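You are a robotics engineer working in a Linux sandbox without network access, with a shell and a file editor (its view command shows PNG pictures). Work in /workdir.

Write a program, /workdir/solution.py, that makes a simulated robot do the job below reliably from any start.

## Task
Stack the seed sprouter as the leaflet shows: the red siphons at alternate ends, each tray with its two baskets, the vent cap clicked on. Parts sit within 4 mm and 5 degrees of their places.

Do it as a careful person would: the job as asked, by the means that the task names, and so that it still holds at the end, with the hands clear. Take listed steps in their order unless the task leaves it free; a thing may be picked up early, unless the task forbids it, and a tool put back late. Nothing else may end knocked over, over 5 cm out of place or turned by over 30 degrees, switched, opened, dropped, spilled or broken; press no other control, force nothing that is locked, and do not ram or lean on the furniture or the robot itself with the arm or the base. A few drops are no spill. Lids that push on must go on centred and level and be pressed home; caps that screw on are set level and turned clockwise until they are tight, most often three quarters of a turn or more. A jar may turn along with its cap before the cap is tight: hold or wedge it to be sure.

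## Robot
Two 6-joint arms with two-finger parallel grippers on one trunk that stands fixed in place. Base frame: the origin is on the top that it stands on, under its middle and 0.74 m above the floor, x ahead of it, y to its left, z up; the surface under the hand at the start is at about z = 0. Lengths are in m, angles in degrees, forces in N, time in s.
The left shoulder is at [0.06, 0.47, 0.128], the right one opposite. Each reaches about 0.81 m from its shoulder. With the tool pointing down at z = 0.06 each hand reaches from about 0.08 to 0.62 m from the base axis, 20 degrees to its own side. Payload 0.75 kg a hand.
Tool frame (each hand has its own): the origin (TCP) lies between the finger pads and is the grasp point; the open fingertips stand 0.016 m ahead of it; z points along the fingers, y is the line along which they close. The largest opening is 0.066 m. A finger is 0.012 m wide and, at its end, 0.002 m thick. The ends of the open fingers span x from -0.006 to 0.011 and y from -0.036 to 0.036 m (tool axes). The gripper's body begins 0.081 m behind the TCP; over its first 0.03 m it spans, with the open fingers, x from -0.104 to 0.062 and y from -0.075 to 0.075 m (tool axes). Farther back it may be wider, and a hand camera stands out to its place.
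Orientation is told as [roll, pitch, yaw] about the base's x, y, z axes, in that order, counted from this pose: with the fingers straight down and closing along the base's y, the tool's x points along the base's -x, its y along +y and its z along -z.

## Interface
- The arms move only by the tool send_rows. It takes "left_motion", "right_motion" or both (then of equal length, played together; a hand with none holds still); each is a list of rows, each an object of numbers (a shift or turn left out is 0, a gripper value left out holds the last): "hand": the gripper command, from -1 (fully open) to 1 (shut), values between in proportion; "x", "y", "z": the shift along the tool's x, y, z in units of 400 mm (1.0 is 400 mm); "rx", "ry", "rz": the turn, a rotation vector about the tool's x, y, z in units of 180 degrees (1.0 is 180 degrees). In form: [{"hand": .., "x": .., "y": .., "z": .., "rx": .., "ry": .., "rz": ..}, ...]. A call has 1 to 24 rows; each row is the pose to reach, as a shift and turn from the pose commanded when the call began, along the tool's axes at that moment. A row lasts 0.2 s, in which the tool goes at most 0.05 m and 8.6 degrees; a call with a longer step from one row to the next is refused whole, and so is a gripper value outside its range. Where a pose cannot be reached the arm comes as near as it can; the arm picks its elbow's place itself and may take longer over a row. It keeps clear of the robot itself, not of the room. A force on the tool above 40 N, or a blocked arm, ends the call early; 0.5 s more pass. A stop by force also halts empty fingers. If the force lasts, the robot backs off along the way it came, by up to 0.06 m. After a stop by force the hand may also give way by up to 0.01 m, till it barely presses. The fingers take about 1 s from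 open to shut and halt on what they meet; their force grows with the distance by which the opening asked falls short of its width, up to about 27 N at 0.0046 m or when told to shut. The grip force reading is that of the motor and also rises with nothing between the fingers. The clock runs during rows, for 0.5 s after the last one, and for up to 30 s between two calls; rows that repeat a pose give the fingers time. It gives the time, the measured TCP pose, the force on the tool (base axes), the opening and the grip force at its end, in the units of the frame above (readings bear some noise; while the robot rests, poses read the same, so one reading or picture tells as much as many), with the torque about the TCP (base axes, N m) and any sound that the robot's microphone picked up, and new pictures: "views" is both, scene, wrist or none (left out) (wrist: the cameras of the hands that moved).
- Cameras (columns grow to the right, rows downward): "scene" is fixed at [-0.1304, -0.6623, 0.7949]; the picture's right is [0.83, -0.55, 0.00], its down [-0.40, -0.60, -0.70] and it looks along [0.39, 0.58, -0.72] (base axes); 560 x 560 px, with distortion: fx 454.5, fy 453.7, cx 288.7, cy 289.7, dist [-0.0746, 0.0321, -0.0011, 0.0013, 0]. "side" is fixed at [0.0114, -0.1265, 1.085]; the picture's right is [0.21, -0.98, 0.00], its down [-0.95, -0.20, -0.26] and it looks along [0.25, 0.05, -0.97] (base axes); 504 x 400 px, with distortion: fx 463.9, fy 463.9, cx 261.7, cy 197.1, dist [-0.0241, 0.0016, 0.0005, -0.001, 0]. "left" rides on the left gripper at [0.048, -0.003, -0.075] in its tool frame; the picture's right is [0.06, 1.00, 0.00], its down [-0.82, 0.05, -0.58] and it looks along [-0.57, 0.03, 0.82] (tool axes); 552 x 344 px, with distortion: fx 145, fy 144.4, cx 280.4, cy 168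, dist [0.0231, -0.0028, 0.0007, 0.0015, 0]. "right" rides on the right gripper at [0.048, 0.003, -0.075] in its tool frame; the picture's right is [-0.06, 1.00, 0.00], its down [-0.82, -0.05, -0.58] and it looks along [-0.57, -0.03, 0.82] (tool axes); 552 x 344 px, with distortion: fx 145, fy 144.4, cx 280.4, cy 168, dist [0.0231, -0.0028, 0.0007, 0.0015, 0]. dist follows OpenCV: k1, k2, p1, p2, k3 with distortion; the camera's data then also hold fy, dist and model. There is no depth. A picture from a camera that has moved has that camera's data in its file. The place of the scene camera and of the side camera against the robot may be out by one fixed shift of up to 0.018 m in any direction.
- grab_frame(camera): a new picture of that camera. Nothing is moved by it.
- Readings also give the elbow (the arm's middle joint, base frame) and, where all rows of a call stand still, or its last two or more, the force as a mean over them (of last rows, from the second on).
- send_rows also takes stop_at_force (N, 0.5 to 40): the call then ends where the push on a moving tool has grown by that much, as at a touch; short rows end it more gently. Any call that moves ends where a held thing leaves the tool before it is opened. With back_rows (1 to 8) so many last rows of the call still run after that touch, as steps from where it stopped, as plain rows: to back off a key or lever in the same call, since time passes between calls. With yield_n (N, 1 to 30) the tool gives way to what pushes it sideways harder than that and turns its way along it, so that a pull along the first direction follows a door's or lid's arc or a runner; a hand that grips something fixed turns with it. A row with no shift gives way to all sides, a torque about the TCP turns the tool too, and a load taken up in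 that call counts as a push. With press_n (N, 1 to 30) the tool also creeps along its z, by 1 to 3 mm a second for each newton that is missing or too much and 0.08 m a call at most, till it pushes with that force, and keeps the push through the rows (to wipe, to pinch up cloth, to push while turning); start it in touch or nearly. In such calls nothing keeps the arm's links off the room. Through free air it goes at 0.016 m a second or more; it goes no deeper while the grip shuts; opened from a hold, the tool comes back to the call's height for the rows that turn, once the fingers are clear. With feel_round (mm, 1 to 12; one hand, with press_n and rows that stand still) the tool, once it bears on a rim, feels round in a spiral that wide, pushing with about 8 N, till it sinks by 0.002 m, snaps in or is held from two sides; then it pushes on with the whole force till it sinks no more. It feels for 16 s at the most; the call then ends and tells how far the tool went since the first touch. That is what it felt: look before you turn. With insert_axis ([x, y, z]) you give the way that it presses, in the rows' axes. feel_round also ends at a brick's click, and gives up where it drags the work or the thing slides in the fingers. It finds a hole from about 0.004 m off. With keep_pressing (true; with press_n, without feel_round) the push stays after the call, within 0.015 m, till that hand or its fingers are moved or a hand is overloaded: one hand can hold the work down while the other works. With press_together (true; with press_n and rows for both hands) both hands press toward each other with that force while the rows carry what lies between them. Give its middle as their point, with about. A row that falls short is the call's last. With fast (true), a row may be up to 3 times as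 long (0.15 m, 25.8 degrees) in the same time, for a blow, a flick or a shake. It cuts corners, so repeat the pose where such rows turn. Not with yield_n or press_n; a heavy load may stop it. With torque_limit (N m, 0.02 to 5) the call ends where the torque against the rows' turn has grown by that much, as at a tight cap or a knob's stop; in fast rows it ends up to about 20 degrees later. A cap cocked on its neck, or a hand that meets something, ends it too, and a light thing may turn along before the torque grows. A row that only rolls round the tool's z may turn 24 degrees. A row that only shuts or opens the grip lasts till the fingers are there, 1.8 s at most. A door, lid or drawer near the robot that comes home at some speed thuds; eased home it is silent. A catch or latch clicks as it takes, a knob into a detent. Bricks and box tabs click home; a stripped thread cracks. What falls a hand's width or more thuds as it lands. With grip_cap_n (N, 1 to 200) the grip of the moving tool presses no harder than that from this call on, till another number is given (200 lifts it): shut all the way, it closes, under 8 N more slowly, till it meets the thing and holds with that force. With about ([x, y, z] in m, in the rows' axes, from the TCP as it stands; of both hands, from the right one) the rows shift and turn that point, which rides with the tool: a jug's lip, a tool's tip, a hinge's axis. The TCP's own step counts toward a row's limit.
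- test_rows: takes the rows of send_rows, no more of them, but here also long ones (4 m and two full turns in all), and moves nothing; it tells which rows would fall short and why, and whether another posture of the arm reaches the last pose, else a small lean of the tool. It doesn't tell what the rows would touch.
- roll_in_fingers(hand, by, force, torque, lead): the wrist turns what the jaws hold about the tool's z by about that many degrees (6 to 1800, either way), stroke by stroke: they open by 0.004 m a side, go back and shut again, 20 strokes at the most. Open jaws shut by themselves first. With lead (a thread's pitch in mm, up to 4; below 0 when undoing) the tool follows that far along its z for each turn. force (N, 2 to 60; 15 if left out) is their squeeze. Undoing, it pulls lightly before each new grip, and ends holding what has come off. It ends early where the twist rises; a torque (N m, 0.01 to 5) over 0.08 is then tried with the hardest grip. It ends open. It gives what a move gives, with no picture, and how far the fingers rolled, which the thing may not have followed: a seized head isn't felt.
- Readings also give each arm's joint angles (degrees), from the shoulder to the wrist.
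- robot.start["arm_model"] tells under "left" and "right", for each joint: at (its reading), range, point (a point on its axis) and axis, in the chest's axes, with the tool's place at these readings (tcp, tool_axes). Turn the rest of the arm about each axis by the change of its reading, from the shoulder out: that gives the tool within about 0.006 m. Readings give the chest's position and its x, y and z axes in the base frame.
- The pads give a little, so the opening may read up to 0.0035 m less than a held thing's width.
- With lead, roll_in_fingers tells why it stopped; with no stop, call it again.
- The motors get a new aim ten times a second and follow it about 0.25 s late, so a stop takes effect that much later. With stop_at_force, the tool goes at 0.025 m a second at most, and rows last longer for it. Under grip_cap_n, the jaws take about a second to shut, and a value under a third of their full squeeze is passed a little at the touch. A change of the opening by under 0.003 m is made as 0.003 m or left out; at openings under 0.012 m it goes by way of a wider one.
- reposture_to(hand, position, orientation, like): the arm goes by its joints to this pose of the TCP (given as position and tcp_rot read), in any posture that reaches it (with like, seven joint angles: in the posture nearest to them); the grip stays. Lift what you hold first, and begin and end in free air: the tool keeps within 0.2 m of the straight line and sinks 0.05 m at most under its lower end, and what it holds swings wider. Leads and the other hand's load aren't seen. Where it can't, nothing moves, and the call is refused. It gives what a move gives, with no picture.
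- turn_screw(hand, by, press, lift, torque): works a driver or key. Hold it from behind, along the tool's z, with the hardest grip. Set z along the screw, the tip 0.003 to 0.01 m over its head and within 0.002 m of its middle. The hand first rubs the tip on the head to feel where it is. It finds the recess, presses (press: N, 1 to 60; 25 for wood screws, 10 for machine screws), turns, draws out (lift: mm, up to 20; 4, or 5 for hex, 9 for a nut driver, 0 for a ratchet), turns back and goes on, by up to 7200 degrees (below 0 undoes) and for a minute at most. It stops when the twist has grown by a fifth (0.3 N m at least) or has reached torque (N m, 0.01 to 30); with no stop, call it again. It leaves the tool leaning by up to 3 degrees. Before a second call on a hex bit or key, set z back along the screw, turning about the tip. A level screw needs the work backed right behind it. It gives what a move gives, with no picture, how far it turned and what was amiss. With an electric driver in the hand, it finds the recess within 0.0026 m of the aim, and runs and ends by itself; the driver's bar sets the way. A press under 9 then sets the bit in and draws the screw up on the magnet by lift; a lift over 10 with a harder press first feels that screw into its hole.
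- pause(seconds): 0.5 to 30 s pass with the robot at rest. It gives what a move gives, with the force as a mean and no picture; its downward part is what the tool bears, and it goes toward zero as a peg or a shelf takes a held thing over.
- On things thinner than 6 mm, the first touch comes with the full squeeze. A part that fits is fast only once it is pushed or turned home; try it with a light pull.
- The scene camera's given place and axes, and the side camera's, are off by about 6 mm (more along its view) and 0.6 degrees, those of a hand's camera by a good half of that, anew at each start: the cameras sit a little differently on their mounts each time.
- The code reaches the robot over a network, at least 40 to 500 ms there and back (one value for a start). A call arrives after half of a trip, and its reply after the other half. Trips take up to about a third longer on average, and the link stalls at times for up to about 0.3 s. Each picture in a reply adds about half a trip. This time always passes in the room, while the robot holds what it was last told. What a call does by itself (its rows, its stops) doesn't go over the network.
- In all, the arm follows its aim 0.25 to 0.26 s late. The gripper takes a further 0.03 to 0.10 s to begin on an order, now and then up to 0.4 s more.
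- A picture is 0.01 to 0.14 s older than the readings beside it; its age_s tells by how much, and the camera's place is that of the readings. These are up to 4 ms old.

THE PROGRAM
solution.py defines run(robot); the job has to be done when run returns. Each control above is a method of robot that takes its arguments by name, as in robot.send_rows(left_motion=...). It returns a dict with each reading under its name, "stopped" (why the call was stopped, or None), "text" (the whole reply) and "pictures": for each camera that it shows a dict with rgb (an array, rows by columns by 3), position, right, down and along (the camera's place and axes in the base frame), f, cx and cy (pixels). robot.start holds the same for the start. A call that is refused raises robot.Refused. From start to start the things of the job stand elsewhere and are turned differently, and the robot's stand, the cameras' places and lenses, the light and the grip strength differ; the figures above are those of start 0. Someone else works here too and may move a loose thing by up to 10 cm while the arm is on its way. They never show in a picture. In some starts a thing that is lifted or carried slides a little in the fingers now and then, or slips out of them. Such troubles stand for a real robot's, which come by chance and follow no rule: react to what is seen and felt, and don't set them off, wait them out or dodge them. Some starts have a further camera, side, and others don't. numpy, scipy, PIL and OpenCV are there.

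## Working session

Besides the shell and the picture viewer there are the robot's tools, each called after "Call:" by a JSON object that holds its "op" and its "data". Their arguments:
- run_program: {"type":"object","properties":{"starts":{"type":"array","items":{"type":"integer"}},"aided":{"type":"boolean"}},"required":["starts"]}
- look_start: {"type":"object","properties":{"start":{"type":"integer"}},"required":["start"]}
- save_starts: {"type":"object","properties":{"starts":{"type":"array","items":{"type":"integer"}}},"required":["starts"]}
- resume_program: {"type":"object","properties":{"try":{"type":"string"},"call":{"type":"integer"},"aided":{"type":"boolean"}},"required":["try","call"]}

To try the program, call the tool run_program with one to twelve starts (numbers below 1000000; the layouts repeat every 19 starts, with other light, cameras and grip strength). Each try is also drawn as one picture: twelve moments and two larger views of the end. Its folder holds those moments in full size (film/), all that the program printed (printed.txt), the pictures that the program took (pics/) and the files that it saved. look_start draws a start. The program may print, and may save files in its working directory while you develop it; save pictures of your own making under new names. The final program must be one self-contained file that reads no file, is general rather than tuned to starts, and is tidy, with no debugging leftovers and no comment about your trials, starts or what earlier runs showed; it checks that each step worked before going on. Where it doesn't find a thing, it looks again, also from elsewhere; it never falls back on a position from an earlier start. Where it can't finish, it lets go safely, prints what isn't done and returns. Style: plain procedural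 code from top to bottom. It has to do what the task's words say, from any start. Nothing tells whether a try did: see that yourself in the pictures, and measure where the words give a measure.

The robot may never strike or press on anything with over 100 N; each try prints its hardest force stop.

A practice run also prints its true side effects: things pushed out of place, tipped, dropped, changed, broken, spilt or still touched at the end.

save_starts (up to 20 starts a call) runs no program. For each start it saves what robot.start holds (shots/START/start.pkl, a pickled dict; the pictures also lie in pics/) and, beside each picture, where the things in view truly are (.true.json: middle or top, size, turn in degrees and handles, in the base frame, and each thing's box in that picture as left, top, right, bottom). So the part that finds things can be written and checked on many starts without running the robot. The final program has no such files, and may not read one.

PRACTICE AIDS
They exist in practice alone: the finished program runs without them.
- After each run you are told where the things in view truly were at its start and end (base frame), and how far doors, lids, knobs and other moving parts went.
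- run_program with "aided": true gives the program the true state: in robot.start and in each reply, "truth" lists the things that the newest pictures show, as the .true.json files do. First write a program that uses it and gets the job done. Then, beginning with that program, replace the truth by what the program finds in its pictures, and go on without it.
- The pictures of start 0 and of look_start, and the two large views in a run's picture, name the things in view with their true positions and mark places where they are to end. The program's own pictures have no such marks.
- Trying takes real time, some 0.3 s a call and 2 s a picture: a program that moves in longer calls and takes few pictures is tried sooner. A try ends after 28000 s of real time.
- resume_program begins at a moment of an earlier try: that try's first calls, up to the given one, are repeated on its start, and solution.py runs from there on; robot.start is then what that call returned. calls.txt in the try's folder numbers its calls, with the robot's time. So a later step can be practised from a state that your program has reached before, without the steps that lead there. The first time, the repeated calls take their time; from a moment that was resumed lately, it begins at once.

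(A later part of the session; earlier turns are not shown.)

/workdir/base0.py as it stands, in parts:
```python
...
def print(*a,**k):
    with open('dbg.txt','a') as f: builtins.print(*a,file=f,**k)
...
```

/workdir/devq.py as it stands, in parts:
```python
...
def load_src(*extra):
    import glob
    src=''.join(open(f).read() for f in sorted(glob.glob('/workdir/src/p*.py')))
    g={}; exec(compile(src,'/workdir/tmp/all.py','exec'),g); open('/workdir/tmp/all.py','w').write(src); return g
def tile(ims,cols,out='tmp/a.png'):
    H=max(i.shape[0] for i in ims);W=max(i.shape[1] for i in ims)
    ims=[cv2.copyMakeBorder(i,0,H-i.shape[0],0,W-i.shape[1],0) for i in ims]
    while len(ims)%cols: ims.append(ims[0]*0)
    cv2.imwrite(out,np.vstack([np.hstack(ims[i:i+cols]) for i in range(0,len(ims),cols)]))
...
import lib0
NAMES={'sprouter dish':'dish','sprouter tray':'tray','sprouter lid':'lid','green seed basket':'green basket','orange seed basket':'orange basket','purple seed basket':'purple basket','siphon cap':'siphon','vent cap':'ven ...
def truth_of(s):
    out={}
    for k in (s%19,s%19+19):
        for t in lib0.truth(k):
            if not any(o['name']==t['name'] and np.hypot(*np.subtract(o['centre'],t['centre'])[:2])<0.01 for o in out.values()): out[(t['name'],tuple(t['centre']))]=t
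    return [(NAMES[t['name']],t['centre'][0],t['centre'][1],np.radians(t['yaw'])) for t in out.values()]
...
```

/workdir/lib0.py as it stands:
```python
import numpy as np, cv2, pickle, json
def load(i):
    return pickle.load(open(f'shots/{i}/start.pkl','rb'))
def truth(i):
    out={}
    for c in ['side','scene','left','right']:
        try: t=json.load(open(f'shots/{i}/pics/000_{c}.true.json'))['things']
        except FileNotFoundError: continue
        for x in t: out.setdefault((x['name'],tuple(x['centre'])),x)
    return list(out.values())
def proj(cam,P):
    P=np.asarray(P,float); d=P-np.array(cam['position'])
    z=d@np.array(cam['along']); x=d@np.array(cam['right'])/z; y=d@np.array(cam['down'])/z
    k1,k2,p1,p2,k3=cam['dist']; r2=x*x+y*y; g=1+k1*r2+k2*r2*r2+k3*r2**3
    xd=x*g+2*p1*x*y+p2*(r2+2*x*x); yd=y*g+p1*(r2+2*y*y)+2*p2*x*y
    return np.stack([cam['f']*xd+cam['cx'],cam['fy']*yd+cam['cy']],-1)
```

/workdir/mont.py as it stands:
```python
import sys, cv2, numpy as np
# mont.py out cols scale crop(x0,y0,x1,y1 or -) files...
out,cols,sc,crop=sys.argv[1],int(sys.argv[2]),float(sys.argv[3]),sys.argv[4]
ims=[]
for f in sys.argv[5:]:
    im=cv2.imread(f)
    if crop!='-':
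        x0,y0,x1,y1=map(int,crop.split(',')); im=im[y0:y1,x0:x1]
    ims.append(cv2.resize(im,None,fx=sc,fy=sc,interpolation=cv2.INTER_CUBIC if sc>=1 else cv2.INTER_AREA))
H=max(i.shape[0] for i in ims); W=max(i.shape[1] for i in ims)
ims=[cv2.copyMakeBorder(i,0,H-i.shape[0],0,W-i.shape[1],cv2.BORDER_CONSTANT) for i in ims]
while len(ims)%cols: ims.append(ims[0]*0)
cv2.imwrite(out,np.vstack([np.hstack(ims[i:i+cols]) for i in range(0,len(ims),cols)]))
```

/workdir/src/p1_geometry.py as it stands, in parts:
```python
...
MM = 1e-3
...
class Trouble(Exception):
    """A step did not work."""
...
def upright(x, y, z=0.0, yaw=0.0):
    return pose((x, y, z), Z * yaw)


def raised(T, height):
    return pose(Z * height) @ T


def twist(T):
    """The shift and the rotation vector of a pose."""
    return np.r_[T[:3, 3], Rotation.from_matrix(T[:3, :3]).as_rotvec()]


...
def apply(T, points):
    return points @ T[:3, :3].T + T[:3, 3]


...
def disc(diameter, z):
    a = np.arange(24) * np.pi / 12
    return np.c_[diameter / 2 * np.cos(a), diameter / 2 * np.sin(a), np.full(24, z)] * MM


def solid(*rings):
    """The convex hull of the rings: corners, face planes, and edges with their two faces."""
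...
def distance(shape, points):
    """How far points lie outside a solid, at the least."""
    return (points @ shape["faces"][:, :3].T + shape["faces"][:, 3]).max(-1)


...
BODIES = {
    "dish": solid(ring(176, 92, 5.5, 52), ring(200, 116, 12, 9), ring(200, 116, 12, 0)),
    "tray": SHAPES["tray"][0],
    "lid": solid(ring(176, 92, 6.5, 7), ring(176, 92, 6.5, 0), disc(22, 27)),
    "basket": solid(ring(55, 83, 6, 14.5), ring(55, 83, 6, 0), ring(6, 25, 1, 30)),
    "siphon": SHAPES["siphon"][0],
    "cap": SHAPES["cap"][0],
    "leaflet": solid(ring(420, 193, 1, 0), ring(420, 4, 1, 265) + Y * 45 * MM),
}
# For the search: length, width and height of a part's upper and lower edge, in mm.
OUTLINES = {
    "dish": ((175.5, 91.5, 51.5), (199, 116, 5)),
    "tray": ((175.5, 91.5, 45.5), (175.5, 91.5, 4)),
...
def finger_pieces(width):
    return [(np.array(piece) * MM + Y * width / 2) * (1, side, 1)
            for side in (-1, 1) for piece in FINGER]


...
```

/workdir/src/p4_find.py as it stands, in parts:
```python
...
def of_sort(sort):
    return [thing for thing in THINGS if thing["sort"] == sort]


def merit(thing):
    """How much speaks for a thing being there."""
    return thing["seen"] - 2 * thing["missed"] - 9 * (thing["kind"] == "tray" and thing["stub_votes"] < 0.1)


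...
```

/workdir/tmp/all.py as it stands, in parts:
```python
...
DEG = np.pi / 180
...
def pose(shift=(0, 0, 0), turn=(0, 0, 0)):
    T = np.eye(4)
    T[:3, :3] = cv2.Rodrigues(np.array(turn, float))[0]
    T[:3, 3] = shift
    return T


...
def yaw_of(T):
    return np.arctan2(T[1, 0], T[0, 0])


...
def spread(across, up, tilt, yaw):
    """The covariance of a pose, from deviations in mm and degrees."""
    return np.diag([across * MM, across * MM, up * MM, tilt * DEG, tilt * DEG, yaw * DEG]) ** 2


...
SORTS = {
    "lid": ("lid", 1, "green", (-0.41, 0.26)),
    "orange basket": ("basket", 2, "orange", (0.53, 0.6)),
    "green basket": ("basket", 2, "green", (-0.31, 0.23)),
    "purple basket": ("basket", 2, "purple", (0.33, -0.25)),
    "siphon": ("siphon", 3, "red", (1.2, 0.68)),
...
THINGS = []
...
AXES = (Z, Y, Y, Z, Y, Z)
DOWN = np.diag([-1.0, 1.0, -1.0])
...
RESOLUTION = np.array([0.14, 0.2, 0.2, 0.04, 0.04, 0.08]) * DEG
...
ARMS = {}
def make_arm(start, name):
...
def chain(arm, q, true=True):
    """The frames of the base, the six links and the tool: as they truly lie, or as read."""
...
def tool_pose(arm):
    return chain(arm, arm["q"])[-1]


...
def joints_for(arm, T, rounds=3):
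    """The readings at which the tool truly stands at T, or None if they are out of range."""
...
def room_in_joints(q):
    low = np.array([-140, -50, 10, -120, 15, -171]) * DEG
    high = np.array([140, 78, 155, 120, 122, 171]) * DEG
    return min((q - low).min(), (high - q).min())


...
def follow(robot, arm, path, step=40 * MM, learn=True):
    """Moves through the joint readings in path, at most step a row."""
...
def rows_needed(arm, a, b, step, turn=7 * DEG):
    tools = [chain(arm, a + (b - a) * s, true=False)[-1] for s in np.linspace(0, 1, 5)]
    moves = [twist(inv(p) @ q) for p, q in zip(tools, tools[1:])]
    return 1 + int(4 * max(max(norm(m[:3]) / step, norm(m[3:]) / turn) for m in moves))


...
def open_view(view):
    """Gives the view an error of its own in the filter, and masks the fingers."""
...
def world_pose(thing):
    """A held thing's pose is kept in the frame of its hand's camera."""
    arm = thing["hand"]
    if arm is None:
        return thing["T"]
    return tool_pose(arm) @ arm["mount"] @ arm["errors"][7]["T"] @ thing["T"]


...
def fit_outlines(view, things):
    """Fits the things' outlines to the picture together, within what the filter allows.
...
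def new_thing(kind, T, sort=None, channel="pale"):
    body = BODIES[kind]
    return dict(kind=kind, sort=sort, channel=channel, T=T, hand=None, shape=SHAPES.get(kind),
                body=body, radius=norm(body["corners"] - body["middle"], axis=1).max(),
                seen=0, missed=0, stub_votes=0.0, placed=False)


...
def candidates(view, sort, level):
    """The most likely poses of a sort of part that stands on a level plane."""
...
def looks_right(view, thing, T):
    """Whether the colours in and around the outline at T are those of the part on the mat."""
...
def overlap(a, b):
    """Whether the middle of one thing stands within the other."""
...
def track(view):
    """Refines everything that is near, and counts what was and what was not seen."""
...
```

View /workdir/tmp/b.png

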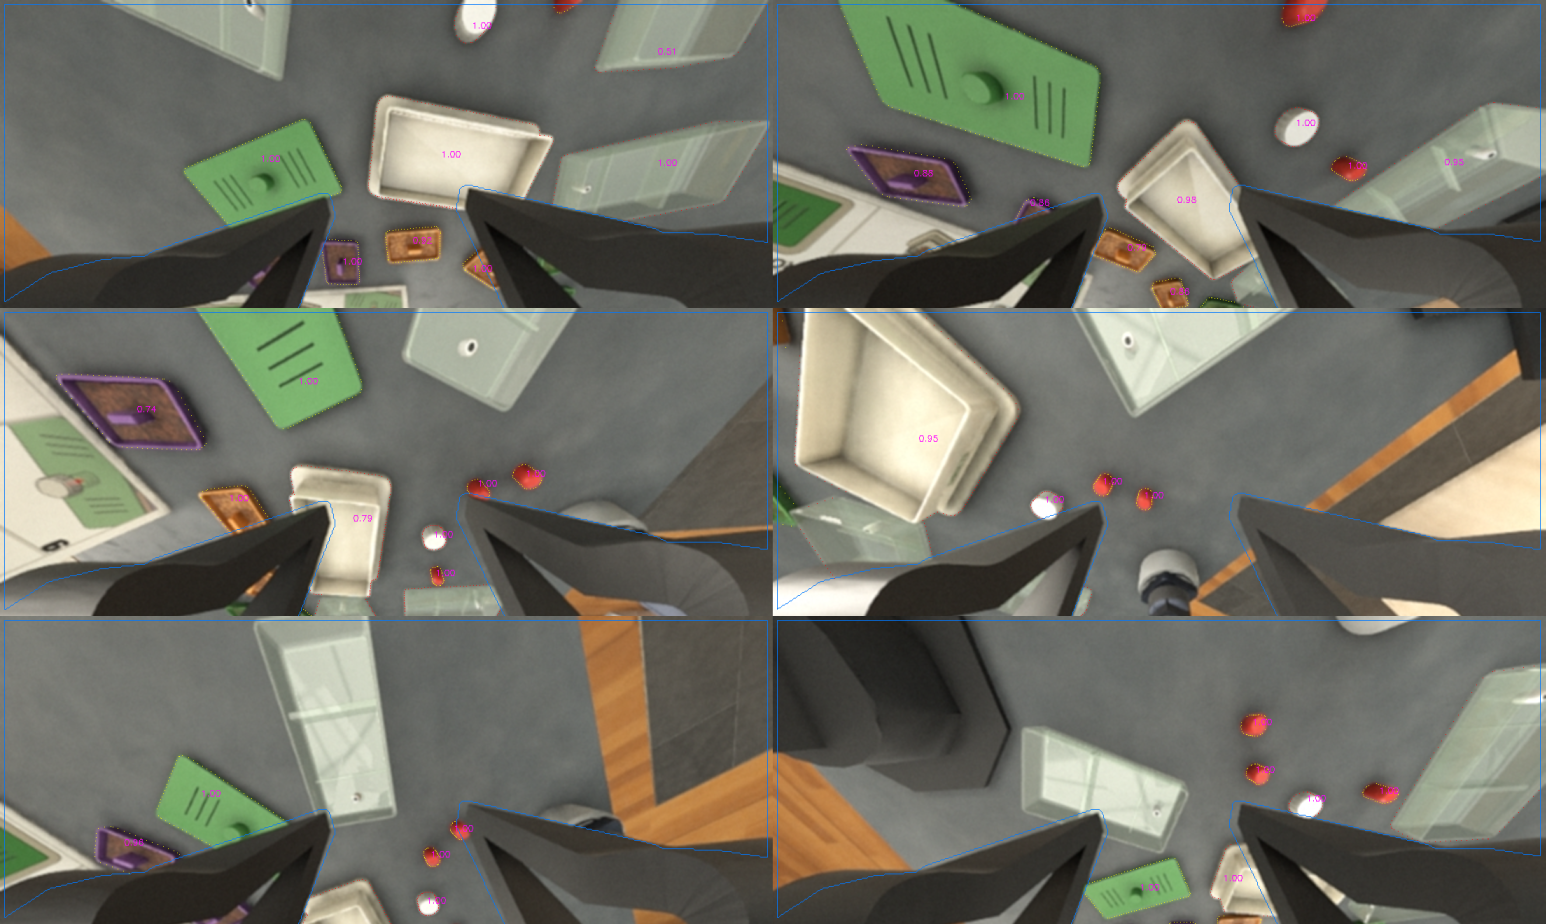

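```bash
cd /workdir && export OMP_NUM_THREADS=1 && cat > t8.py <<'E'
from devq import *
s=int(sys.argv[1]); sort=sys.argv[2]; import os
g=load_src(); L=pickle.load(open(f'runs/{os.environ.get("R","009")}_start{s}/log.pkl','rb'))
for n in ('left','right'): g['ARMS'][n]=g['make_arm'](L[0][2],n)
views=[g['make_view'](g['ARMS'][k['camera']],r['pictures'][k['camera']]) for n,k,r in L if n=='grab_frame']
S=g['SORTS']; g['study'](views,[k for k in S if S[k][2]!='pale']); g['FILTER']['cov']*=2; g['find_leaflet'](views); g['study'](views,list(S))
globals().update(g)
print([x for x in truth_of(s) if x[0]==sort])
for i,view in enumerate(views):
    open_view(view); track(view)
    kind,_,channel,_=SORTS[sort]
    for T in candidates(view,sort,0):
        thing=new_thing(kind,T,sort,channel); thing.update(doubt=spread(3,0.05,0.02,3),inside=None)
        if any(overlap(thing,o) for o in THINGS): continue
        for fit in fit_outlines(view,[thing])[0]:
            rel=fit['T']@pose(fit['shift'][:3],fit['shift'][3:6])
            print(i,T[:2,3].round(3).tolist(),round(yaw_of(T)/DEG),'sup %.2f share %.2f'%(fit['support'],fit['share']),looks_right(view,thing,rel))
E
python t8.py 7 tray
```

```text
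[('tray', 0.174, 0.173, np.float64(3.141592653589793)), ('tray', 0.178, -0.27, np.float64(1.1344640137963142)), ('tray', 0.376, 0.218, np.float64(-1.413716694115407))]
13 [0.172, -0.273] 66 sup 1.00 share 0.74 True
13 [0.177, -0.288] 66 sup 0.94 share 0.71 True
13 [0.182, -0.253] 60 sup 0.63 share 0.91 True
14 [0.184, -0.275] 66 sup 0.91 share 0.90 True
14 [0.169, -0.28] 66 sup 0.43 share 0.89 True
14 [0.169, -0.265] 72 sup 0.94 share 0.90 True
14 [0.184, -0.26] 60 sup 0.42 share 0.87 True
14 [0.149, -0.265] 66 sup 0.15 share 0.96 True
15 [0.181, -0.272] 60 sup 1.00 share 0.75 True
15 [0.166, -0.277] 66 sup 0.76 share 0.75 True
15 [0.551, -0.092] 120 sup 0.03 share 0.11 False
```

```bash
cd /workdir && python mont.py tmp/a.png 2 3.5 200,40,400,240 start0/pics/000_scene.png && python mont.py tmp/b.png 1 1.8 - shots/0/pics/000_side.png && python mont.py tmp/c.png 2 1 - tmp/a.png tmp/b.png; python - <<'E'
import pickle,numpy as np
s=pickle.load(open('/workdir/shots/0/start.pkl','rb'))
m=s['arm_model']['left']
print(np.round(m['point'],3),m['tcp'],m['range'])
E
```

```text
[[ 0.06   0.47  -0.048]
 [ 0.06   0.47   0.   ]
 [ 0.06   0.47   0.   ]
 [ 0.135  0.378  0.282]
 [ 0.26   0.224  0.311]
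 [ 0.323  0.147  0.326]
 [ 0.322  0.148  0.221]] [0.3212, 0.1494, 0.1262] [[-175.0, 175.0], [-104.0, 70.0], [0.0, 0.0], [2.0, 178.0], [-175.0, 175.0], [-105.0, 126.0], [-175.0, 175.0]]
```

View /workdir/tmp/c.png

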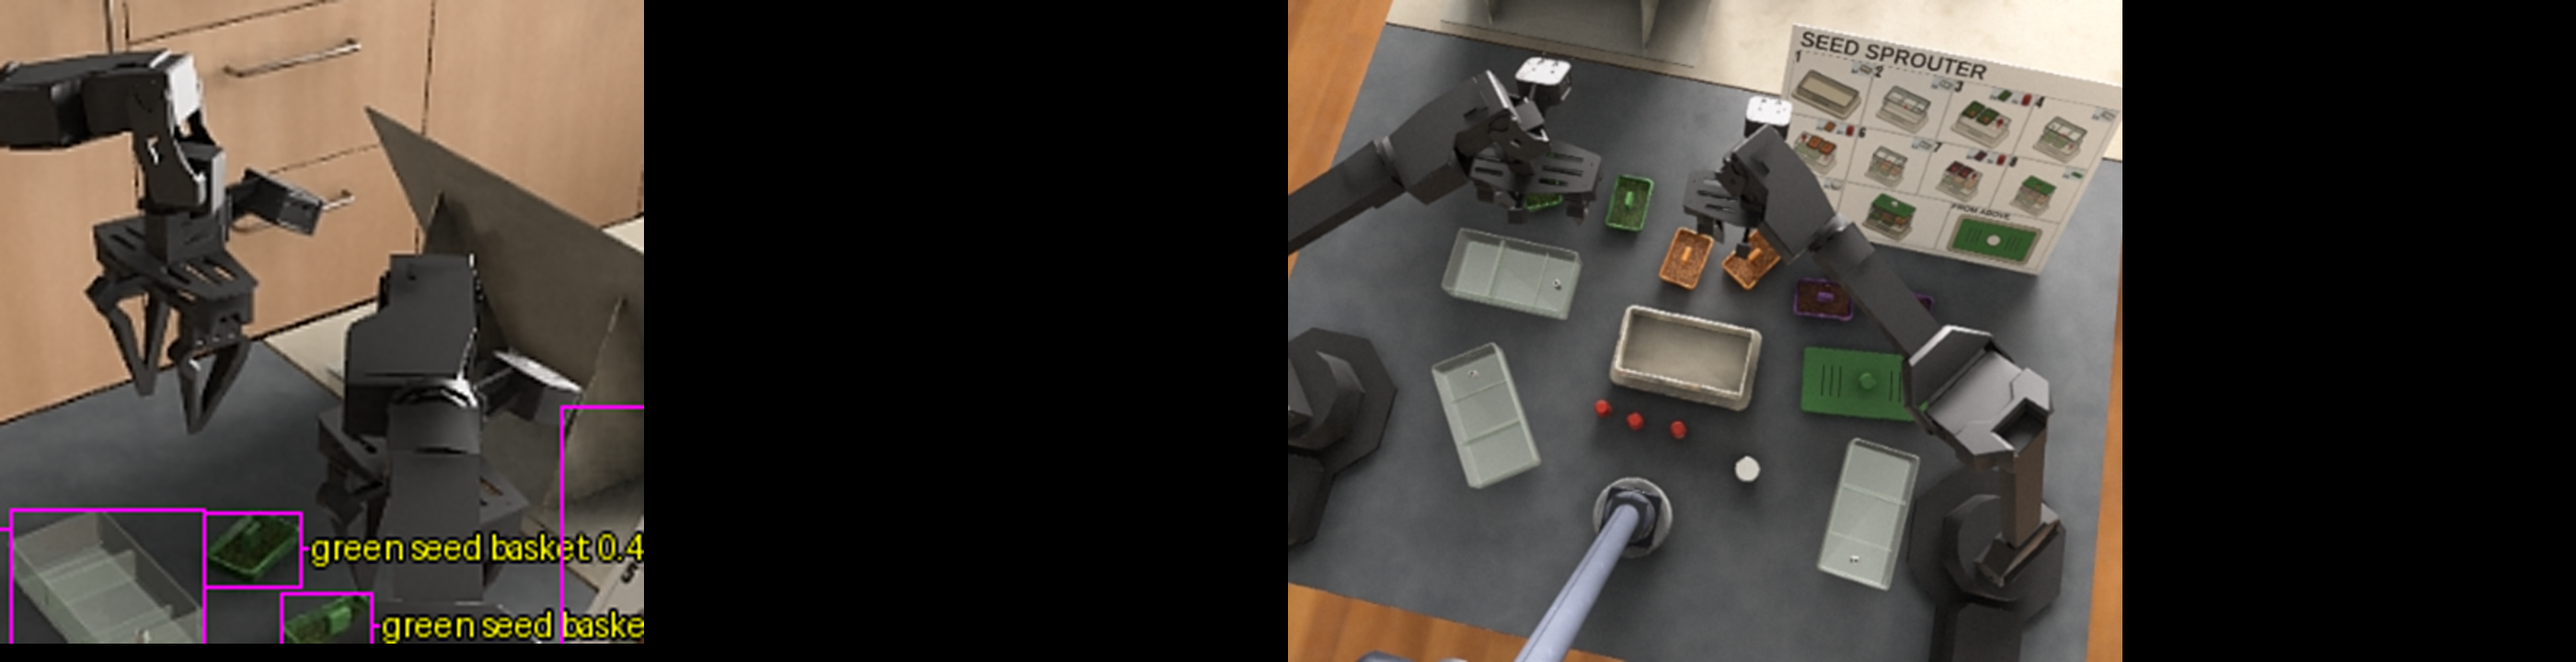

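```bash
cd /workdir && export OMP_NUM_THREADS=1 && python - <<'E'
p='src/p4_find.py'; s=open(p).read()
s=s.replace('''    return thing["seen"] - 2 * thing["missed"] - 9 * (thing["kind"] == "tray" and thing["stub_votes"] < 0.1)''','''    return thing["seen"] - 2 * thing["missed"]''')
open(p,'w').write(s)
p='src/p1_geometry.py'; s=open(p).read()
s=s.replace('''Y * 45 * MM),
}''','''Y * 45 * MM),
    "foot": solid(disc(115, 0), disc(110, 110)),
    "pole": solid(disc(50, 100), disc(50, 700) - X * 0.2),
    "turret": solid(disc(200, 0), disc(200, 25), disc(130, 170)),
}''')
open(p,'w').write(s)
E
cat > src/p5_motion.py <<'E'
# ---------------------------------------------------------------- moving among the things

def block(xs, ys, zs, step=15):
    """Points on the faces of a box, from measures in mm."""
    axes = [np.linspace(low, high, 2 + int((high - low) / step)) for low, high in (xs, ys, zs)]
    grid = np.stack(np.meshgrid(*axes), -1).reshape(-1, 3)
    return grid[((grid == grid.min(0)) | (grid == grid.max(0))).any(1)] * MM


HAND = np.vstack([block((-40, 40), (-75, 75), (-115, -81)), block((34, 62), (-16, 16), (-100, -64)),
                  block((-108, -40), (-28, 28), (-150, -81)),
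                  block((-40, 40), (-35, 35), (-230, -115), 30)])
FOCUS = pose(np.array([3, 0, 28]) * MM)


def finger_points(width):
    pieces = finger_pieces(width)
    slopes = [np.linspace(piece[:4], piece[4:8], 9).reshape(-1, 3) for piece in pieces[::3]]
    return np.vstack(pieces + slopes)


def load_points(thing, in_tool):
    corners = thing["body"]["corners"]
    return apply(in_tool, block(*np.c_[corners.min(0), corners.max(0)] / MM, 12))


def in_hand(arm):
    """The pose of the held thing in the tool's frame."""
    return inv(tool_pose(arm)) @ world_pose(arm["held"])


def clearance(arm, q, points, near=()):
    """The least gap between the things and the arm with these points of its fingers and load.

    The points may come close to the things in near, and dip into them if they are trays.
    """
    frames = chain(arm, q)
    body, points = apply(frames[-1], HAND), apply(frames[-1], points)
    forearm = np.linspace(frames[3][:3, 3], frames[5][:3, 3], 8)
    gap = min(body[:, 2].min(), np.inf if near else points[:, 2].min())
    for thing in THINGS:
        if thing["hand"] is not None:
            continue
        shape, to_thing = thing["body"], inv(thing["T"])
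        if thing["kind"] != "turret":
            gap = min(gap, distance(shape, apply(to_thing, forearm)).min() - 40 * MM)
        if distance(shape, apply(to_thing, frames[-1][:3, 3])) > 0.25:
            continue
        gap = min(gap, distance(shape, apply(to_thing, body)).min())
        local = apply(to_thing, points)
        if not any(thing is other for other in near):
            gap = min(gap, distance(shape, local).min())
        elif thing is near[0] and thing["kind"] == "tray":
            within = (np.array([85, 43]) * MM - abs(local[:, :2])).min(1)
            gap = min(gap, np.maximum(local[:, 2] - 46 * MM, within).min() + 4 * MM)
    return gap


def within_reach(arm, T):
    """The pose, drawn in towards the shoulder if it lies too far out."""
    upper, fore, hand = arm["lengths"]
    wrist = T[:3, 3] - hand * T[:3, 2] - arm["shoulder"]
    most = np.sqrt(max((0.985 * (upper + fore)) ** 2 - wrist[2] ** 2, 0))
    return pose(wrist * (1, 1, 0) * min(most / norm(wrist[:2]) - 1, 0)) @ T


def levelled(T, in_tool):
    """The tool pose T, turned about the held thing so that this stands upright."""
    held = T @ in_tool
    return upright(*held[:3, 3], yaw_of(held)) @ inv(in_tool)


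def route(arm, start, goal, points, in_tool=None):
    """The lowest free way between two sets of joints, as a list of joints; None if there is none."""
    count = 2 + rows_needed(arm, start, goal, 25 * MM, 10 * DEG)
    tools = [chain(arm, q)[-1] for q in np.linspace(start, goal, count)]
    if in_tool is not None:
        tools[1:-1] = [levelled(T, in_tool) for T in tools[1:-1]]
    ends = [(chain(arm, q)[-1][:3, 3], clearance(arm, q, points)) for q in (start, goal)]
    low = min(place[2] for place, _ in ends)
    for height in np.r_[0, np.arange(low + 0.02, 0.36, 0.02)]:
        rise, fall = ([raised(T, lift) for lift in np.arange(0.02, height - T[2, 3], 0.02)]
                      for T in (tools[0], tools[-1]))
        path = [start]
        for T in rise + [raised(T, max(height - T[2, 3], 0)) for T in tools] + fall[::-1]:
            q = joints_for(arm, within_reach(arm, T), 2)
            needed = min([25 * MM] + [gap - 3 * MM + 0.2 * norm(T[:3, 3] - place) for place, gap in ends])
            if q is None or abs(q - path[-1]).max() > 40 * DEG or clearance(arm, q, points) < needed:
                break
            path.append(q)
        else:
            return [q for q in path if min(abs(q - start).max(), abs(q - goal).max()) > 1.5 * DEG] + [goal]
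    return None


def rest_joints(arm):
    return joints_for(arm, hand_at(0.22, arm["side"] * 0.43, 0.24, -arm["side"] * 20 * DEG))


def hand_at(x, y, z, yaw, pitch=0.0):
    T = upright(x, y, z, yaw) @ pose(turn=-Y * pitch)
    T[:3, :3] = T[:3, :3] @ DOWN
    return T


def travel(robot, arm, goal):
    """Takes the arm to the joints goal, over whatever is in the way. The other arm makes room."""
    for other in ARMS.values():
        if other is not arm and not other["resting"]:
            rest(robot, other)
    arm["resting"] = False
    move_freely(robot, arm, goal)


def rest(robot, arm):
    move_freely(robot, arm, rest_joints(arm))
    arm["resting"] = True


def move_freely(robot, arm, goal):
    points, in_tool = finger_points(arm["width"]), None
    if arm["held"]:
        in_tool = in_hand(arm)
        points = np.vstack([points, load_points(arm["held"], in_tool)])
    path = route(arm, arm["q"], goal, points, in_tool)
    if path is None:
        ways = [route(arm, a, b, points, in_tool)
                for a, b in ((arm["q"], rest_joints(arm)), (rest_joints(arm), goal))]
        if None in ways:
            raise Trouble(f"the {arm['name']} arm has no free way")
        path = ways[0] + ways[1]
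    follow(robot, arm, path)


def miss(arm, q, T):
    """How far the point ahead of the fingers is from where T has it, as a twist in base axes."""
    now, goal = chain(arm, q)[-1] @ FOCUS, T @ FOCUS
    return np.r_[goal[:3, 3] - now[:3, 3], twist(goal @ inv(now))[3:]]


def closest_joints(arm, q, T, free):
    """Brings the tool as near to T as the free joints can; a little tilt is cheap."""
    weights = 1 / np.array([0.15 * MM, 0.15 * MM, 1 * MM, 1 * DEG, 1 * DEG, 0.2 * DEG])
    q = q.copy()
    for _ in range(3):
        frames = chain(arm, q)
        point = (frames[-1] @ FOCUS)[:3, 3]
        axes = np.array([frame[:3, :3] @ axis for frame, axis in zip(frames[1:], AXES)])
        levers = point - np.array([frame[:3, 3] for frame in frames[1:7]])
        jacobian = np.c_[np.cross(axes, levers), axes].T[:, free]
        q[free] += np.linalg.lstsq(jacobian * weights[:, None], miss(arm, q, T) * weights, rcond=None)[0]
    return q


def settle(robot, arm, T, across=0.3 * MM):
    """Brings the tool exactly to T. The big joints stick, so the wrist does the last of it."""
    for attempt in range(7):
        off = miss(arm, arm["q"], T)
        if (norm(off[:2]) < across and abs(off[2]) < 2.5 * MM and norm(off[3:5]) < DEG
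                and abs(off[5]) < across / 0.08):
            return
        q = closest_joints(arm, arm["q"], T, np.ones(6, bool))
        free = abs(q - arm["q"]) > RESOLUTION * (1 + 0.3 * attempt)
        free[3:] = True
        q = closest_joints(arm, arm["q"], T, free)
        follow(robot, arm, [np.where(abs(q - arm["q"]) > RESOLUTION / 2, q, arm["q"])], 10 * MM)


def glide(robot, arm, T, step=10 * MM, learn=True):
    """Moves the tool straight to T. Joints that would hardly move are left as they are."""
    start = tool_pose(arm)
    shift, turn = twist(inv(start) @ T).reshape(2, 3)
    q = joints_for(arm, T)
    if q is None:
        raise Trouble(f"the {arm['name']} arm does not reach")
    free = abs(q - arm["q"]) > RESOLUTION * 2
    free[3:] = True
    path = [arm["q"]]
    for s in np.linspace(0, 1, 2 + int(norm(shift) / step))[1:]:
        path.append(closest_joints(arm, path[-1], start @ pose(shift * s, turn * s), free))
    follow(robot, arm, path[1:], step * 1.1, learn)


E
cat > src/p6_plan.py <<'E'
# ---------------------------------------------------------------- choosing a grip

# For each kind: the point that the pads take (the divider of a tray, the tab of a basket, the
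# knob of the lid), its thickness and the opening to come with, in mm; the ways in which the
# hand may stand on it, and the turns that leave the thing the same, in degrees.
GRIPS = {
    "tray": ((-25, 0, 23), 5.5, 28, (90, -90), (0,)),
    "basket": ((0, 0, 23), 6, 26, (90,), (0, 180)),
    "siphon": ((0, 0, 18), 19, 34, (0,), range(0, 360, 15)),
    "lid": ((0, 0, 19), 22, 44, range(0, 360, 30), (0, 180)),
    "cap": ((0, 0, 13), 32, 50, (0,), range(0, 360, 15)),
}
PAD = pose(np.array([3, 0, 8]) * MM)
HOVER = 60 * MM


def stance_cost(arm, T, points, near):
    """What speaks against the tool coming straight down to T; inf if it cannot."""
    cost = 0
    for lift in (HOVER, 0, HOVER / 2):
        q = joints_for(arm, raised(T, lift), 1)
        if q is None or room_in_joints(q) < 4 * DEG:
            return np.inf
        gap = clearance(arm, q, points, near)
        if gap < 5 * MM:
            return np.inf
        cost = max(cost, (max(25 * MM - gap, 0) / (10 * MM)) ** 2
                   + (max(25 * DEG - room_in_joints(q), 0) / (15 * DEG)) ** 2)
    return cost


def best_turn(arm, T, turns, grip, points, near):
    return min((stance_cost(arm, T @ upright(0, 0, 0, turn * DEG) @ grip, points, near), turn * DEG)
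               for turn in turns)


def plans(thing, goal, base, arms):
    """The ways to take a thing and to set it at goal on base, the best first."""
    point, thickness, opening, spins, turns = GRIPS[thing["kind"]]
    fingers = finger_points(opening * MM)
    near_pick = [thing] + stacked() * bool(thing.get("inside"))
    near_place = [base] * bool(base) + [thing] + stacked() * bool(base)
    found = []
    for arm in arms:
        for pitch in np.array([0, 8, -8, 16, -16, 24, -24, 32, -32]) * DEG:
            leaning = (pitch / (16 * DEG)) ** 2
            if found and leaning > min(plan["cost"] for plan in found):
                break
            for spin in spins:
                grip = hand_at(*np.array(point) * MM, spin * DEG, pitch) @ inv(PAD)
                pick_cost, a = best_turn(arm, thing["T"], turns, grip, fingers, near_pick)
                if pick_cost < np.inf:
                    place_cost, b = best_turn(arm, goal, turns, grip, fingers, near_place)
                    if place_cost < np.inf:
                        found.append(dict(arm=arm, thing=thing, grip=upright(0, 0, 0, a) @ grip,
                                          turn=b - a, cost=leaning + pick_cost + place_cost,
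                                          note=(round(pitch / DEG), round(pick_cost, 1), round(place_cost, 1))))
    return sorted(found, key=lambda plan: plan["cost"])


def stacked():
    return [thing for thing in THINGS if thing["placed"]]


E
cat > t9.py <<'E'
from devq import *
import time
for s in map(int,sys.argv[1:]):
    g=load_src(); globals().update(g); st=pickle.load(open(f'shots/{s}/start.pkl','rb')); t0=time.time()
    for n in ('left','right'): ARMS[n]=make_arm(st,n)
    for sort,x,y,yaw in truth_of(s):
        THINGS.append(new_thing(SORTS[sort][0] if sort in SORTS else sort,upright(x,y,0,yaw),sort))
    for k,T in (('foot',np.eye(4)),('pole',np.eye(4)),('turret',upright(0.06,0.47)),('turret',upright(0.06,-0.47))): THINGS.append(new_thing(k,T))
    base=of_sort('dish')[0]; base['placed']=True; out=[]
    if base['T'][1,0]>0: base['T']=base['T']@upright(0,0,0,np.pi)
    def put(sort,base,off):
        goal=base['T']@off; C=[t for t in of_sort(sort) if not t['placed']]
        if sort=='siphon': C=sorted(C,key=lambda t:distance(BODIES['dish'],apply(inv(of_sort('dish')[0]['T']),t['T'][:3,3])))[:1]
        P=sorted(sum((plans(t,goal,base,ARMS.values()) for t in C),[]),key=lambda p:p['cost'])
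        if P: t=P[0]['thing']; out.append('%s:%s%s'%(sort[:3],P[0]['arm']['name'][0],P[0]['note'] if P[0]['cost']>2 else ''))
        else: t=C[0]; out.append('NONE:%s%s'%(sort[:3],t['T'][:2,3]))
        t['T']=goal; t['placed']=True; return t
    for k,col in enumerate(('green','orange','purple')):
        base=put('tray',base,upright(0,0,(41 if k else 47)*MM,np.pi*(k>0)))
        for x in (-56.5,7): put(col+' basket',base,upright(x*MM,0,7*MM))
        put('siphon',base,upright(65*MM,0,7*MM))
    base=put('lid',base,upright(0,0,41*MM)); put('vent cap',base,upright(0,0,8*MM))
    print(s,'t%.0f'%(time.time()-t0),of_sort('dish')[0]['T'][:2,3],' '.join(out).replace('np.float64','').replace(', ',','),flush=True)
E
(python t9.py 0 1 2 3 4 5 6 7 8 9 > tmp/o1.txt 2>&1 &  python t9.py 10 11 12 13 14 15 16 17 18 > tmp/o2.txt 2>&1; wait); cat tmp/o1.txt tmp/o2.txt
```

```text
0 t11 [ 0.23 -0.02] tra:l gre:l(0,0,(3.6)) gre:l sip:l(8,(0.6),(1.8)) tra:r ora:r(8,0,(3.6)) ora:l NONE:sip[0.13 0.03] tra:l pur:r(16,0,(3.6)) pur:r NONE:sip[ 0.13 -0.03] lid:r ven:r
1 t11 [0.29 0.06] tra:l gre:l(0,0,(3.6)) gre:l sip:l tra:l ora:l(16,(0.2),(3.6)) ora:r(-24,(0.2),(1.1)) sip:r(32,(0.2),(2.9)) NONE:tra[ 0.07 -0.22] NONE:pur[ 0.44 -0.14] pur:r(32,0,(0.9)) sip:l(24,(0.8),(2.0)) lid:r(-24,0,(0.5)) ven:l
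2 t12 [ 0.32 -0.01] tra:l gre:l(0,0,(3.6)) gre:l sip:r(8,(0.3),(1.7)) tra:r ora:r(8,(0.0),(3.6)) ora:l sip:l tra:l NONE:pur[ 0.48 -0.24] pur:r sip:r lid:r ven:r
3 t11 [ 0.33 -0.03] tra:r gre:l(0,0,(3.6)) gre:l sip:r(0,(1.1),(1.5)) tra:l(24,(0.9),(0.8)) ora:r(0,(1.3),(3.6)) ora:l(24,(0.5),(0.3)) sip:l tra:l NONE:pur[ 0.46 -0.21] pur:r sip:r lid:r ven:r
4 t13 [ 0.26 -0.01] tra:l gre:l(0,0,(3.6)) gre:l sip:r(8,(0.5),(1.8)) tra:r ora:r(0,(0.7),(3.6)) NONE:ora[0.38 0.04] sip:l(-16,(0.5),(2.1)) tra:l pur:r(24,0,(3.7)) pur:r sip:r(16,(2.5),(2.2)) lid:r ven:r
5 t13 [ 0.33 -0.03] tra:r gre:l(0,0,(3.6)) gre:l sip:r(8,(0.3),(1.7)) tra:l(-24,(1.3),(1.9)) ora:r(-8,(0.4),(3.6)) NONE:ora[0.59 0.01] sip:l tra:l(16,(0.7),(0.4)) pur:r(24,0,(3.7)) pur:r sip:r lid:r ven:r
6 t11 [ 0.36 -0.04] tra:r gre:l(0,(0.1),(3.6)) NONE:gre[0.66 0.18] sip:r(-8,(0.8),(1.8)) NONE:tra[0.17 0.24] NONE:ora[0.53 0.04] NONE:ora[ 0.48 -0.08] sip:l tra:l(32,(2.0),(1.8)) pur:r(24,0,(3.7)) pur:r sip:r lid:r ven:r
7 t13 [ 0.35 -0.02] tra:l gre:l(0,0,(3.6)) gre:l(32,(1.7),(0.9)) sip:r tra:r ora:r(-16,(2.7),(3.6)) NONE:ora[0.52 0.06] sip:l tra:l NONE:pur[ 0.49 -0.18] pur:r sip:r lid:r ven:r
8 t14 [ 0.34 -0.02] tra:l gre:l(0,0,(3.6)) gre:l sip:r(8,(0.1),(1.7)) tra:r NONE:ora[0.59 0.05] NONE:ora[ 0.45 -0.08] sip:l tra:l NONE:pur[ 0.49 -0.25] pur:r sip:r lid:r ven:r
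9 t13 [ 0.33 -0.03] tra:r gre:l(0,0,(3.6)) NONE:gre[0.61 0.06] sip:r(8,(0.1),(1.8)) tra:l(24,(0.9),(1.1)) NONE:ora[0.5  0.12] NONE:ora[ 0.46 -0.07] sip:l(0,(0.6),(1.5)) tra:l NONE:pur[ 0.48 -0.19] pur:r sip:r lid:r ven:r
10 t11 [0.27 0.03] tra:l gre:l(0,0,(3.6)) gre:l sip:l(8,(0.5),(1.7)) tra:r ora:l(0,(0.2),(3.6)) ora:l(32,(3.4),(0.9)) sip:l(0,(0.6),(1.5)) tra:l NONE:pur[ 0.41 -0.17] pur:r sip:l(16,(0.7),(2.0)) lid:r ven:l
11 t12 [ 0.27 -0.03] tra:l gre:l(0,(0.1),(3.6)) gre:l sip:r tra:r ora:r(-16,(4.2),(3.6)) NONE:ora[ 0.39 -0.08] sip:r(8,(2.6),(1.7)) tra:l pur:r(-8,0,(3.6)) pur:r sip:l(24,(1.9),(2.0)) lid:r ven:r
12 t11 [ 0.34 -0.01] tra:l gre:l(0,0,(3.6)) NONE:gre[0.65 0.09] sip:l(-16,(0.6),(2.2)) tra:r ora:r(0,(2.3),(3.6)) ora:l(24,(0.9),(0.3)) sip:l(-8,0,(1.8)) tra:l NONE:pur[ 0.44 -0.19] pur:r sip:r lid:r ven:r
13 t12 [0.31 0.02] tra:l gre:l(0,0,(3.6)) gre:l sip:l tra:r ora:l(-16,0,(3.6)) NONE:ora[0.43 0.02] sip:l(-16,(0.5),(2.0)) tra:l NONE:pur[ 0.43 -0.2 ] pur:r sip:r lid:r ven:l
14 t13 [ 0.27 -0.08] tra:r gre:l(0,0,(3.6)) gre:l(32,0,(1.1)) sip:r(8,(0.3),(1.9)) tra:r ora:r(8,(1.8),(3.6)) ora:r(-8,(2.5),(0.0)) sip:r(-16,0,(2.2)) tra:l(32,(2.0),(0.6)) pur:r(0,0,(3.6)) pur:r sip:r(0,(2.0),(1.5)) lid:r ven:r
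15 t14 [ 0.31 -0.03] tra:l gre:l(0,0,(3.6)) gre:l sip:r tra:r ora:r(0,(0.1),(3.6)) ora:l(24,(0.8),(0.3)) sip:l tra:l NONE:pur[ 0.5  -0.19] pur:r sip:r lid:r ven:r
16 t9 [0.31 0.02] tra:l gre:l(0,0,(3.6)) gre:l sip:l(8,(0.3),(1.7)) tra:r ora:l(16,(0.0),(3.6)) NONE:ora[ 0.43 -0.03] sip:l(-16,(0.4),(2.0)) tra:l NONE:pur[ 0.39 -0.14] pur:r sip:r(8,(0.6),(1.8)) lid:r ven:l
17 t10 [0.28 0.02] tra:l gre:l(0,0,(3.6)) gre:l sip:l tra:r ora:l(-8,0,(3.6)) ora:l(-16,(1.1),(0.2)) sip:l tra:l NONE:pur[ 0.45 -0.15] pur:r sip:r(-8,(0.4),(1.8)) lid:r ven:r(-24,(0.2),0)
18 t13 [ 0.32 -0.02] tra:l gre:l(0,(0.0),(3.6)) gre:l sip:r(0,(1.1),(1.5)) tra:r ora:r(8,(1.3),(3.6)) NONE:ora[0.49 0.04] sip:l(-8,(0.1),(1.8)) tra:l NONE:pur[ 0.44 -0.19] pur:r sip:r(-8,(0.1),(1.8)) lid:r ven:r
```

```bash
cd /workdir && export OMP_NUM_THREADS=1 && cat > src/p6_plan.py <<'E'
# ---------------------------------------------------------------- choosing a grip

# For each kind: the point that the pads take (the divider of a tray, the tab of a basket, the
# knob of the lid) in mm, the turns that leave the thing the same in degrees, and its grips.
# A grip is the hand's turn on the thing, the thickness held, the opening to come with, a cost.
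GRIPS = {
    "tray": ((-25, 0, 23), (0,), [(90, 5.5, 28, 0), (-90, 5.5, 28, 0)]),
    "basket": ((0, 0, 23), (0, 180), [(90, 6, 26, 0), (0, 25, 42, 4)]),
    "siphon": ((0, 0, 18), range(0, 360, 15), [(0, 19, 34, 0)]),
    "lid": ((0, 0, 19), (0, 180), [(turn, 22, 44, 0) for turn in range(0, 180, 30)]),
    "cap": ((0, 0, 13), range(0, 360, 15), [(0, 32, 50, 0)]),
}
PAD = pose(np.array([3, 0, 8]) * MM)
HOVER = 60 * MM


def hover(arm, T, lift=HOVER):
    return within_reach(arm, raised(T, lift))


def stance_cost(arm, T, points, near, depth):
    """What speaks against the tool going straight down by depth to T; inf if it cannot."""
    cost = 0
    for tool in (raised(T, depth), T, hover(arm, T)):
        q = joints_for(arm, tool, 1)
        if q is None or room_in_joints(q) < 3 * DEG:
            return np.inf
        gap = clearance(arm, q, points, near)
        if gap < 5 * MM:
            return np.inf
        cost = max(cost, (max(25 * MM - gap, 0) / (10 * MM)) ** 2
                   + (max(25 * DEG - room_in_joints(q), 0) / (15 * DEG)) ** 2)
    return cost


def best_turn(arm, thing, T, base, grip, opening):
    """The cost and the turn of the best way to stand at a thing that is at T, on base or the table."""
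    near = [base, thing] + stacked() if base else [thing]
    depth = 45 * MM if base and thing["kind"] in ("basket", "siphon") else 22 * MM
    fingers = finger_points(opening)
    return min((stance_cost(arm, T @ upright(0, 0, 0, turn * DEG) @ grip, fingers, near, depth), turn * DEG)
               for turn in GRIPS[thing["kind"]][1])


def plans(thing, goal, base):
    """The ways to take a thing and to set it at goal, the best first."""
    point, _, grips = GRIPS[thing["kind"]]
    found = []
    for pitch in np.array([0, 8, -8, 16, -16, 24, -24, 32, -32, 40, -40, 48, -48]) * DEG:
        for spin, thickness, opening, cost in grips:
            cost += (pitch / (16 * DEG)) ** 2
            grip = hand_at(*np.array(point) * MM, spin * DEG, pitch) @ inv(PAD)
            for arm in ARMS.values():
                if cost >= min([np.inf] + [plan["cost"] for plan in found]):
                    continue
                pick_cost, a = best_turn(arm, thing, thing["T"], thing.get("inside"), grip, opening * MM)
                if pick_cost == np.inf:
                    continue
                place_cost, b = best_turn(arm, thing, goal, base, grip, opening * MM)
                if place_cost < np.inf:
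                    found.append(dict(arm=arm, thing=thing, grip=upright(0, 0, 0, a) @ grip, turn=b - a,
                                      thickness=thickness * MM, opening=opening * MM,
                                      cost=cost + pick_cost + place_cost,
                                      note=(spin, round(pitch / DEG), round(pick_cost, 1), round(place_cost, 1))))
    return sorted(found, key=lambda plan: plan["cost"])


def stacked():
    return [thing for thing in THINGS if thing["placed"]]


E
python - <<'E'
s=open('t9.py').read()
s=s.replace("plans(t,goal,base,ARMS.values())","plans(t,goal,base)").replace("P[0]['cost']>2","P[0]['cost']>4.5")
s=s.replace("else: t=C[0]; out.append('NONE:%s%s'%(sort[:3],t['T'][:2,3]))","""else:
            t=C[0]; pk=plans(t,t['T'],None); out.append('NONE:%s%s%s'%(sort[:3],t['T'][:2,3],'relay'+str(pk[0]['note']) if pk else 'NOPICK'))""")
open('t9.py','w').write(s)
E
(python t9.py 0 1 2 3 4 5 6 7 8 9 > tmp/o1.txt 2>&1 &  python t9.py 10 11 12 13 14 15 16 17 18 > tmp/o2.txt 2>&1; wait); cat tmp/o1.txt tmp/o2.txt
```

```text
0 t14 [ 0.23 -0.02] tra:l gre:l gre:l sip:l tra:r ora:r ora:l NONE:sip[0.13 0.03]NOPICK tra:l pur:r pur:r NONE:sip[ 0.13 -0.03]NOPICK lid:r ven:r
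1 t10 [0.29 0.06] tra:l gre:l gre:l sip:l tra:l ora:l(90,16,(0.2),(3.6)) ora:r sip:r(0,32,(0.2),(2.9)) tra:r(-90,-32,(3.2),(1.5)) pur:r(0,32,(0.0),(3.0)) pur:r sip:l(0,24,(0.8),(2.0)) lid:r ven:l
2 t10 [ 0.32 -0.01] tra:l gre:l gre:l sip:r tra:r ora:r ora:l sip:l tra:l pur:r(90,24,0,(3.7)) pur:r sip:r lid:r ven:r
3 t18 [ 0.33 -0.03] tra:r gre:l gre:l sip:r tra:l ora:r(90,0,(1.3),(3.6)) ora:l sip:l tra:l pur:r(0,16,0,(2.4)) pur:r sip:r lid:r ven:r
4 t17 [ 0.26 -0.01] tra:l gre:l gre:l sip:r tra:r ora:r ora:l(0,-8,(0.3),(2.2)) sip:l tra:l pur:r(90,-16,0,(3.6)) pur:r sip:l(0,16,(2.5),(2.0)) lid:r ven:r
5 t12 [ 0.33 -0.03] tra:r gre:l gre:l sip:r tra:l ora:r ora:l(0,40,(2.0),(3.3)) sip:l tra:l pur:r(90,24,0,(3.7)) pur:r sip:r lid:r ven:r
6 t13 [ 0.36 -0.04] tra:r gre:l gre:l(0,32,(1.1),(3.0)) sip:r NONE:tra[0.17 0.24]relay(-90,0,0,0) ora:l(0,32,(1.2),(3.0)) NONE:ora[ 0.48 -0.08]NOPICK sip:l tra:l pur:r(90,-16,0,(3.6)) pur:r sip:r lid:r ven:r
7 t10 [ 0.35 -0.02] tra:l gre:l gre:l sip:r tra:r ora:r(0,0,(1.1),(1.6)) ora:l(0,16,(1.7),(2.4)) sip:l tra:l pur:r(0,16,0,(2.4)) pur:r sip:r lid:r ven:r
8 t8 [ 0.34 -0.02] tra:l gre:l gre:l sip:r tra:r ora:r(0,-8,(2.1),(2.1)) ora:l(0,32,(0.6),(3.0)) sip:l tra:l pur:r(0,-16,0,(2.4)) pur:r sip:r lid:r ven:r
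9 t9 [ 0.33 -0.03] tra:r gre:l gre:l(0,32,(0.9),(3.0)) sip:r tra:l ora:r(0,0,(0.7),(1.6)) ora:l sip:l tra:l pur:r(0,16,0,(2.4)) pur:r sip:r lid:r ven:r
10 t13 [0.27 0.03] tra:l gre:l gre:l sip:l tra:r ora:l ora:r(0,-8,(0.4),(2.2)) sip:l tra:l pur:r(0,24,0,(2.4)) pur:r sip:l lid:r ven:l
11 t12 [ 0.27 -0.03] tra:l gre:l gre:l sip:r tra:r ora:r(90,-16,(4.2),(3.6)) NONE:ora[ 0.39 -0.08]NOPICK sip:r(0,8,(2.6),(1.7)) tra:l pur:r pur:r sip:l(0,24,(1.9),(2.0)) lid:r ven:r
12 t11 [ 0.34 -0.01] tra:l gre:l gre:l(90,48,(2.9),(3.5)) sip:l tra:r ora:r(90,0,(2.3),(3.6)) ora:l sip:l tra:l pur:r(0,-16,0,(2.4)) pur:r sip:r lid:r ven:r
13 t10 [0.31 0.02] tra:l gre:l gre:l sip:l tra:r ora:l NONE:ora[0.43 0.02]NOPICK sip:l tra:l pur:r(0,-24,0,(2.4)) pur:r sip:r lid:r ven:l
14 t9 [ 0.27 -0.08] tra:r gre:l gre:l sip:r tra:r ora:r(90,0,(1.1),(3.6)) ora:r sip:r tra:l pur:r pur:r sip:r lid:r ven:r
15 t11 [ 0.31 -0.03] tra:l gre:l gre:l sip:r tra:r ora:r ora:l sip:l tra:l pur:r(90,24,(0.3),(3.7)) pur:r sip:r lid:r ven:r
16 t11 [0.31 0.02] tra:l gre:l gre:l sip:l tra:r ora:l(90,16,(0.0),(3.6)) NONE:ora[ 0.43 -0.03]relay(0,0,(1.6),(1.6)) sip:l tra:l pur:r(0,24,0,(2.4)) pur:r sip:r lid:r ven:l
17 t14 [0.28 0.02] tra:l gre:l gre:l sip:l tra:r ora:l ora:l sip:l tra:l pur:r(0,24,0,(2.4)) pur:r sip:r lid:r ven:r
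18 t12 [ 0.32 -0.02] tra:l gre:l gre:l sip:r tra:r ora:r(90,0,(1.0),(3.6)) ora:l(90,24,(3.7),(0.3)) sip:l tra:l pur:r(0,16,(0.0),(2.4)) pur:r sip:r lid:r ven:r
```

```bash
cd /workdir && export OMP_NUM_THREADS=1 && cat > t10.py <<'E'
from devq import *
g=load_src(); globals().update(g); ims=[]
for s in (0,1,2,4):
    st=pickle.load(open(f'shots/{s}/start.pkl','rb'))
    arm=make_arm(st,'left'); T=arm['read']
    for cam in ('side','scene'):
        if cam not in st['pictures']: continue
        p=st['pictures'][cam]; c=lib0.proj(p,apply(T,np.array([-0.02,0,-0.08]))).astype(int); sc=4
        im=cv2.copyMakeBorder(p['rgb'][...,::-1],100,100,100,100,0)[c[1]+30:c[1]+170,c[0]+30:c[0]+170]; im=cv2.resize((255*(im/255.)**0.6).astype(np.uint8),None,fx=sc,fy=sc,interpolation=cv2.INTER_CUBIC)
        for box,col in (((( -40,40),(-75,75),(-115,-81)),(0,0,255)),(((34,62),(-16,16),(-100,-64)),(0,255,0)),(((-108,-40),(-28,28),(-150,-81)),(255,0,0))):
            C=np.array([(x,y,z) for x in box[0] for y in box[1] for z in box[2]])*MM; uv=((lib0.proj(p,apply(T,C))-c+70.5)*sc).astype(int)
            for i in range(8):
                for j in (1,2,4):
                    if not i&j: cv2.line(im,tuple(uv[i].tolist()),tuple(uv[i|j].tolist()),col,1)
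        for u in ((lib0.proj(p,apply(T,finger_points(0.066)))-c+70.5)*sc).astype(int): cv2.circle(im,tuple(u.tolist()),1,(0,255,255),-1)
        ims.append(im)
tile(ims,3)
E
python t10.py
```

```text
(no output)
```

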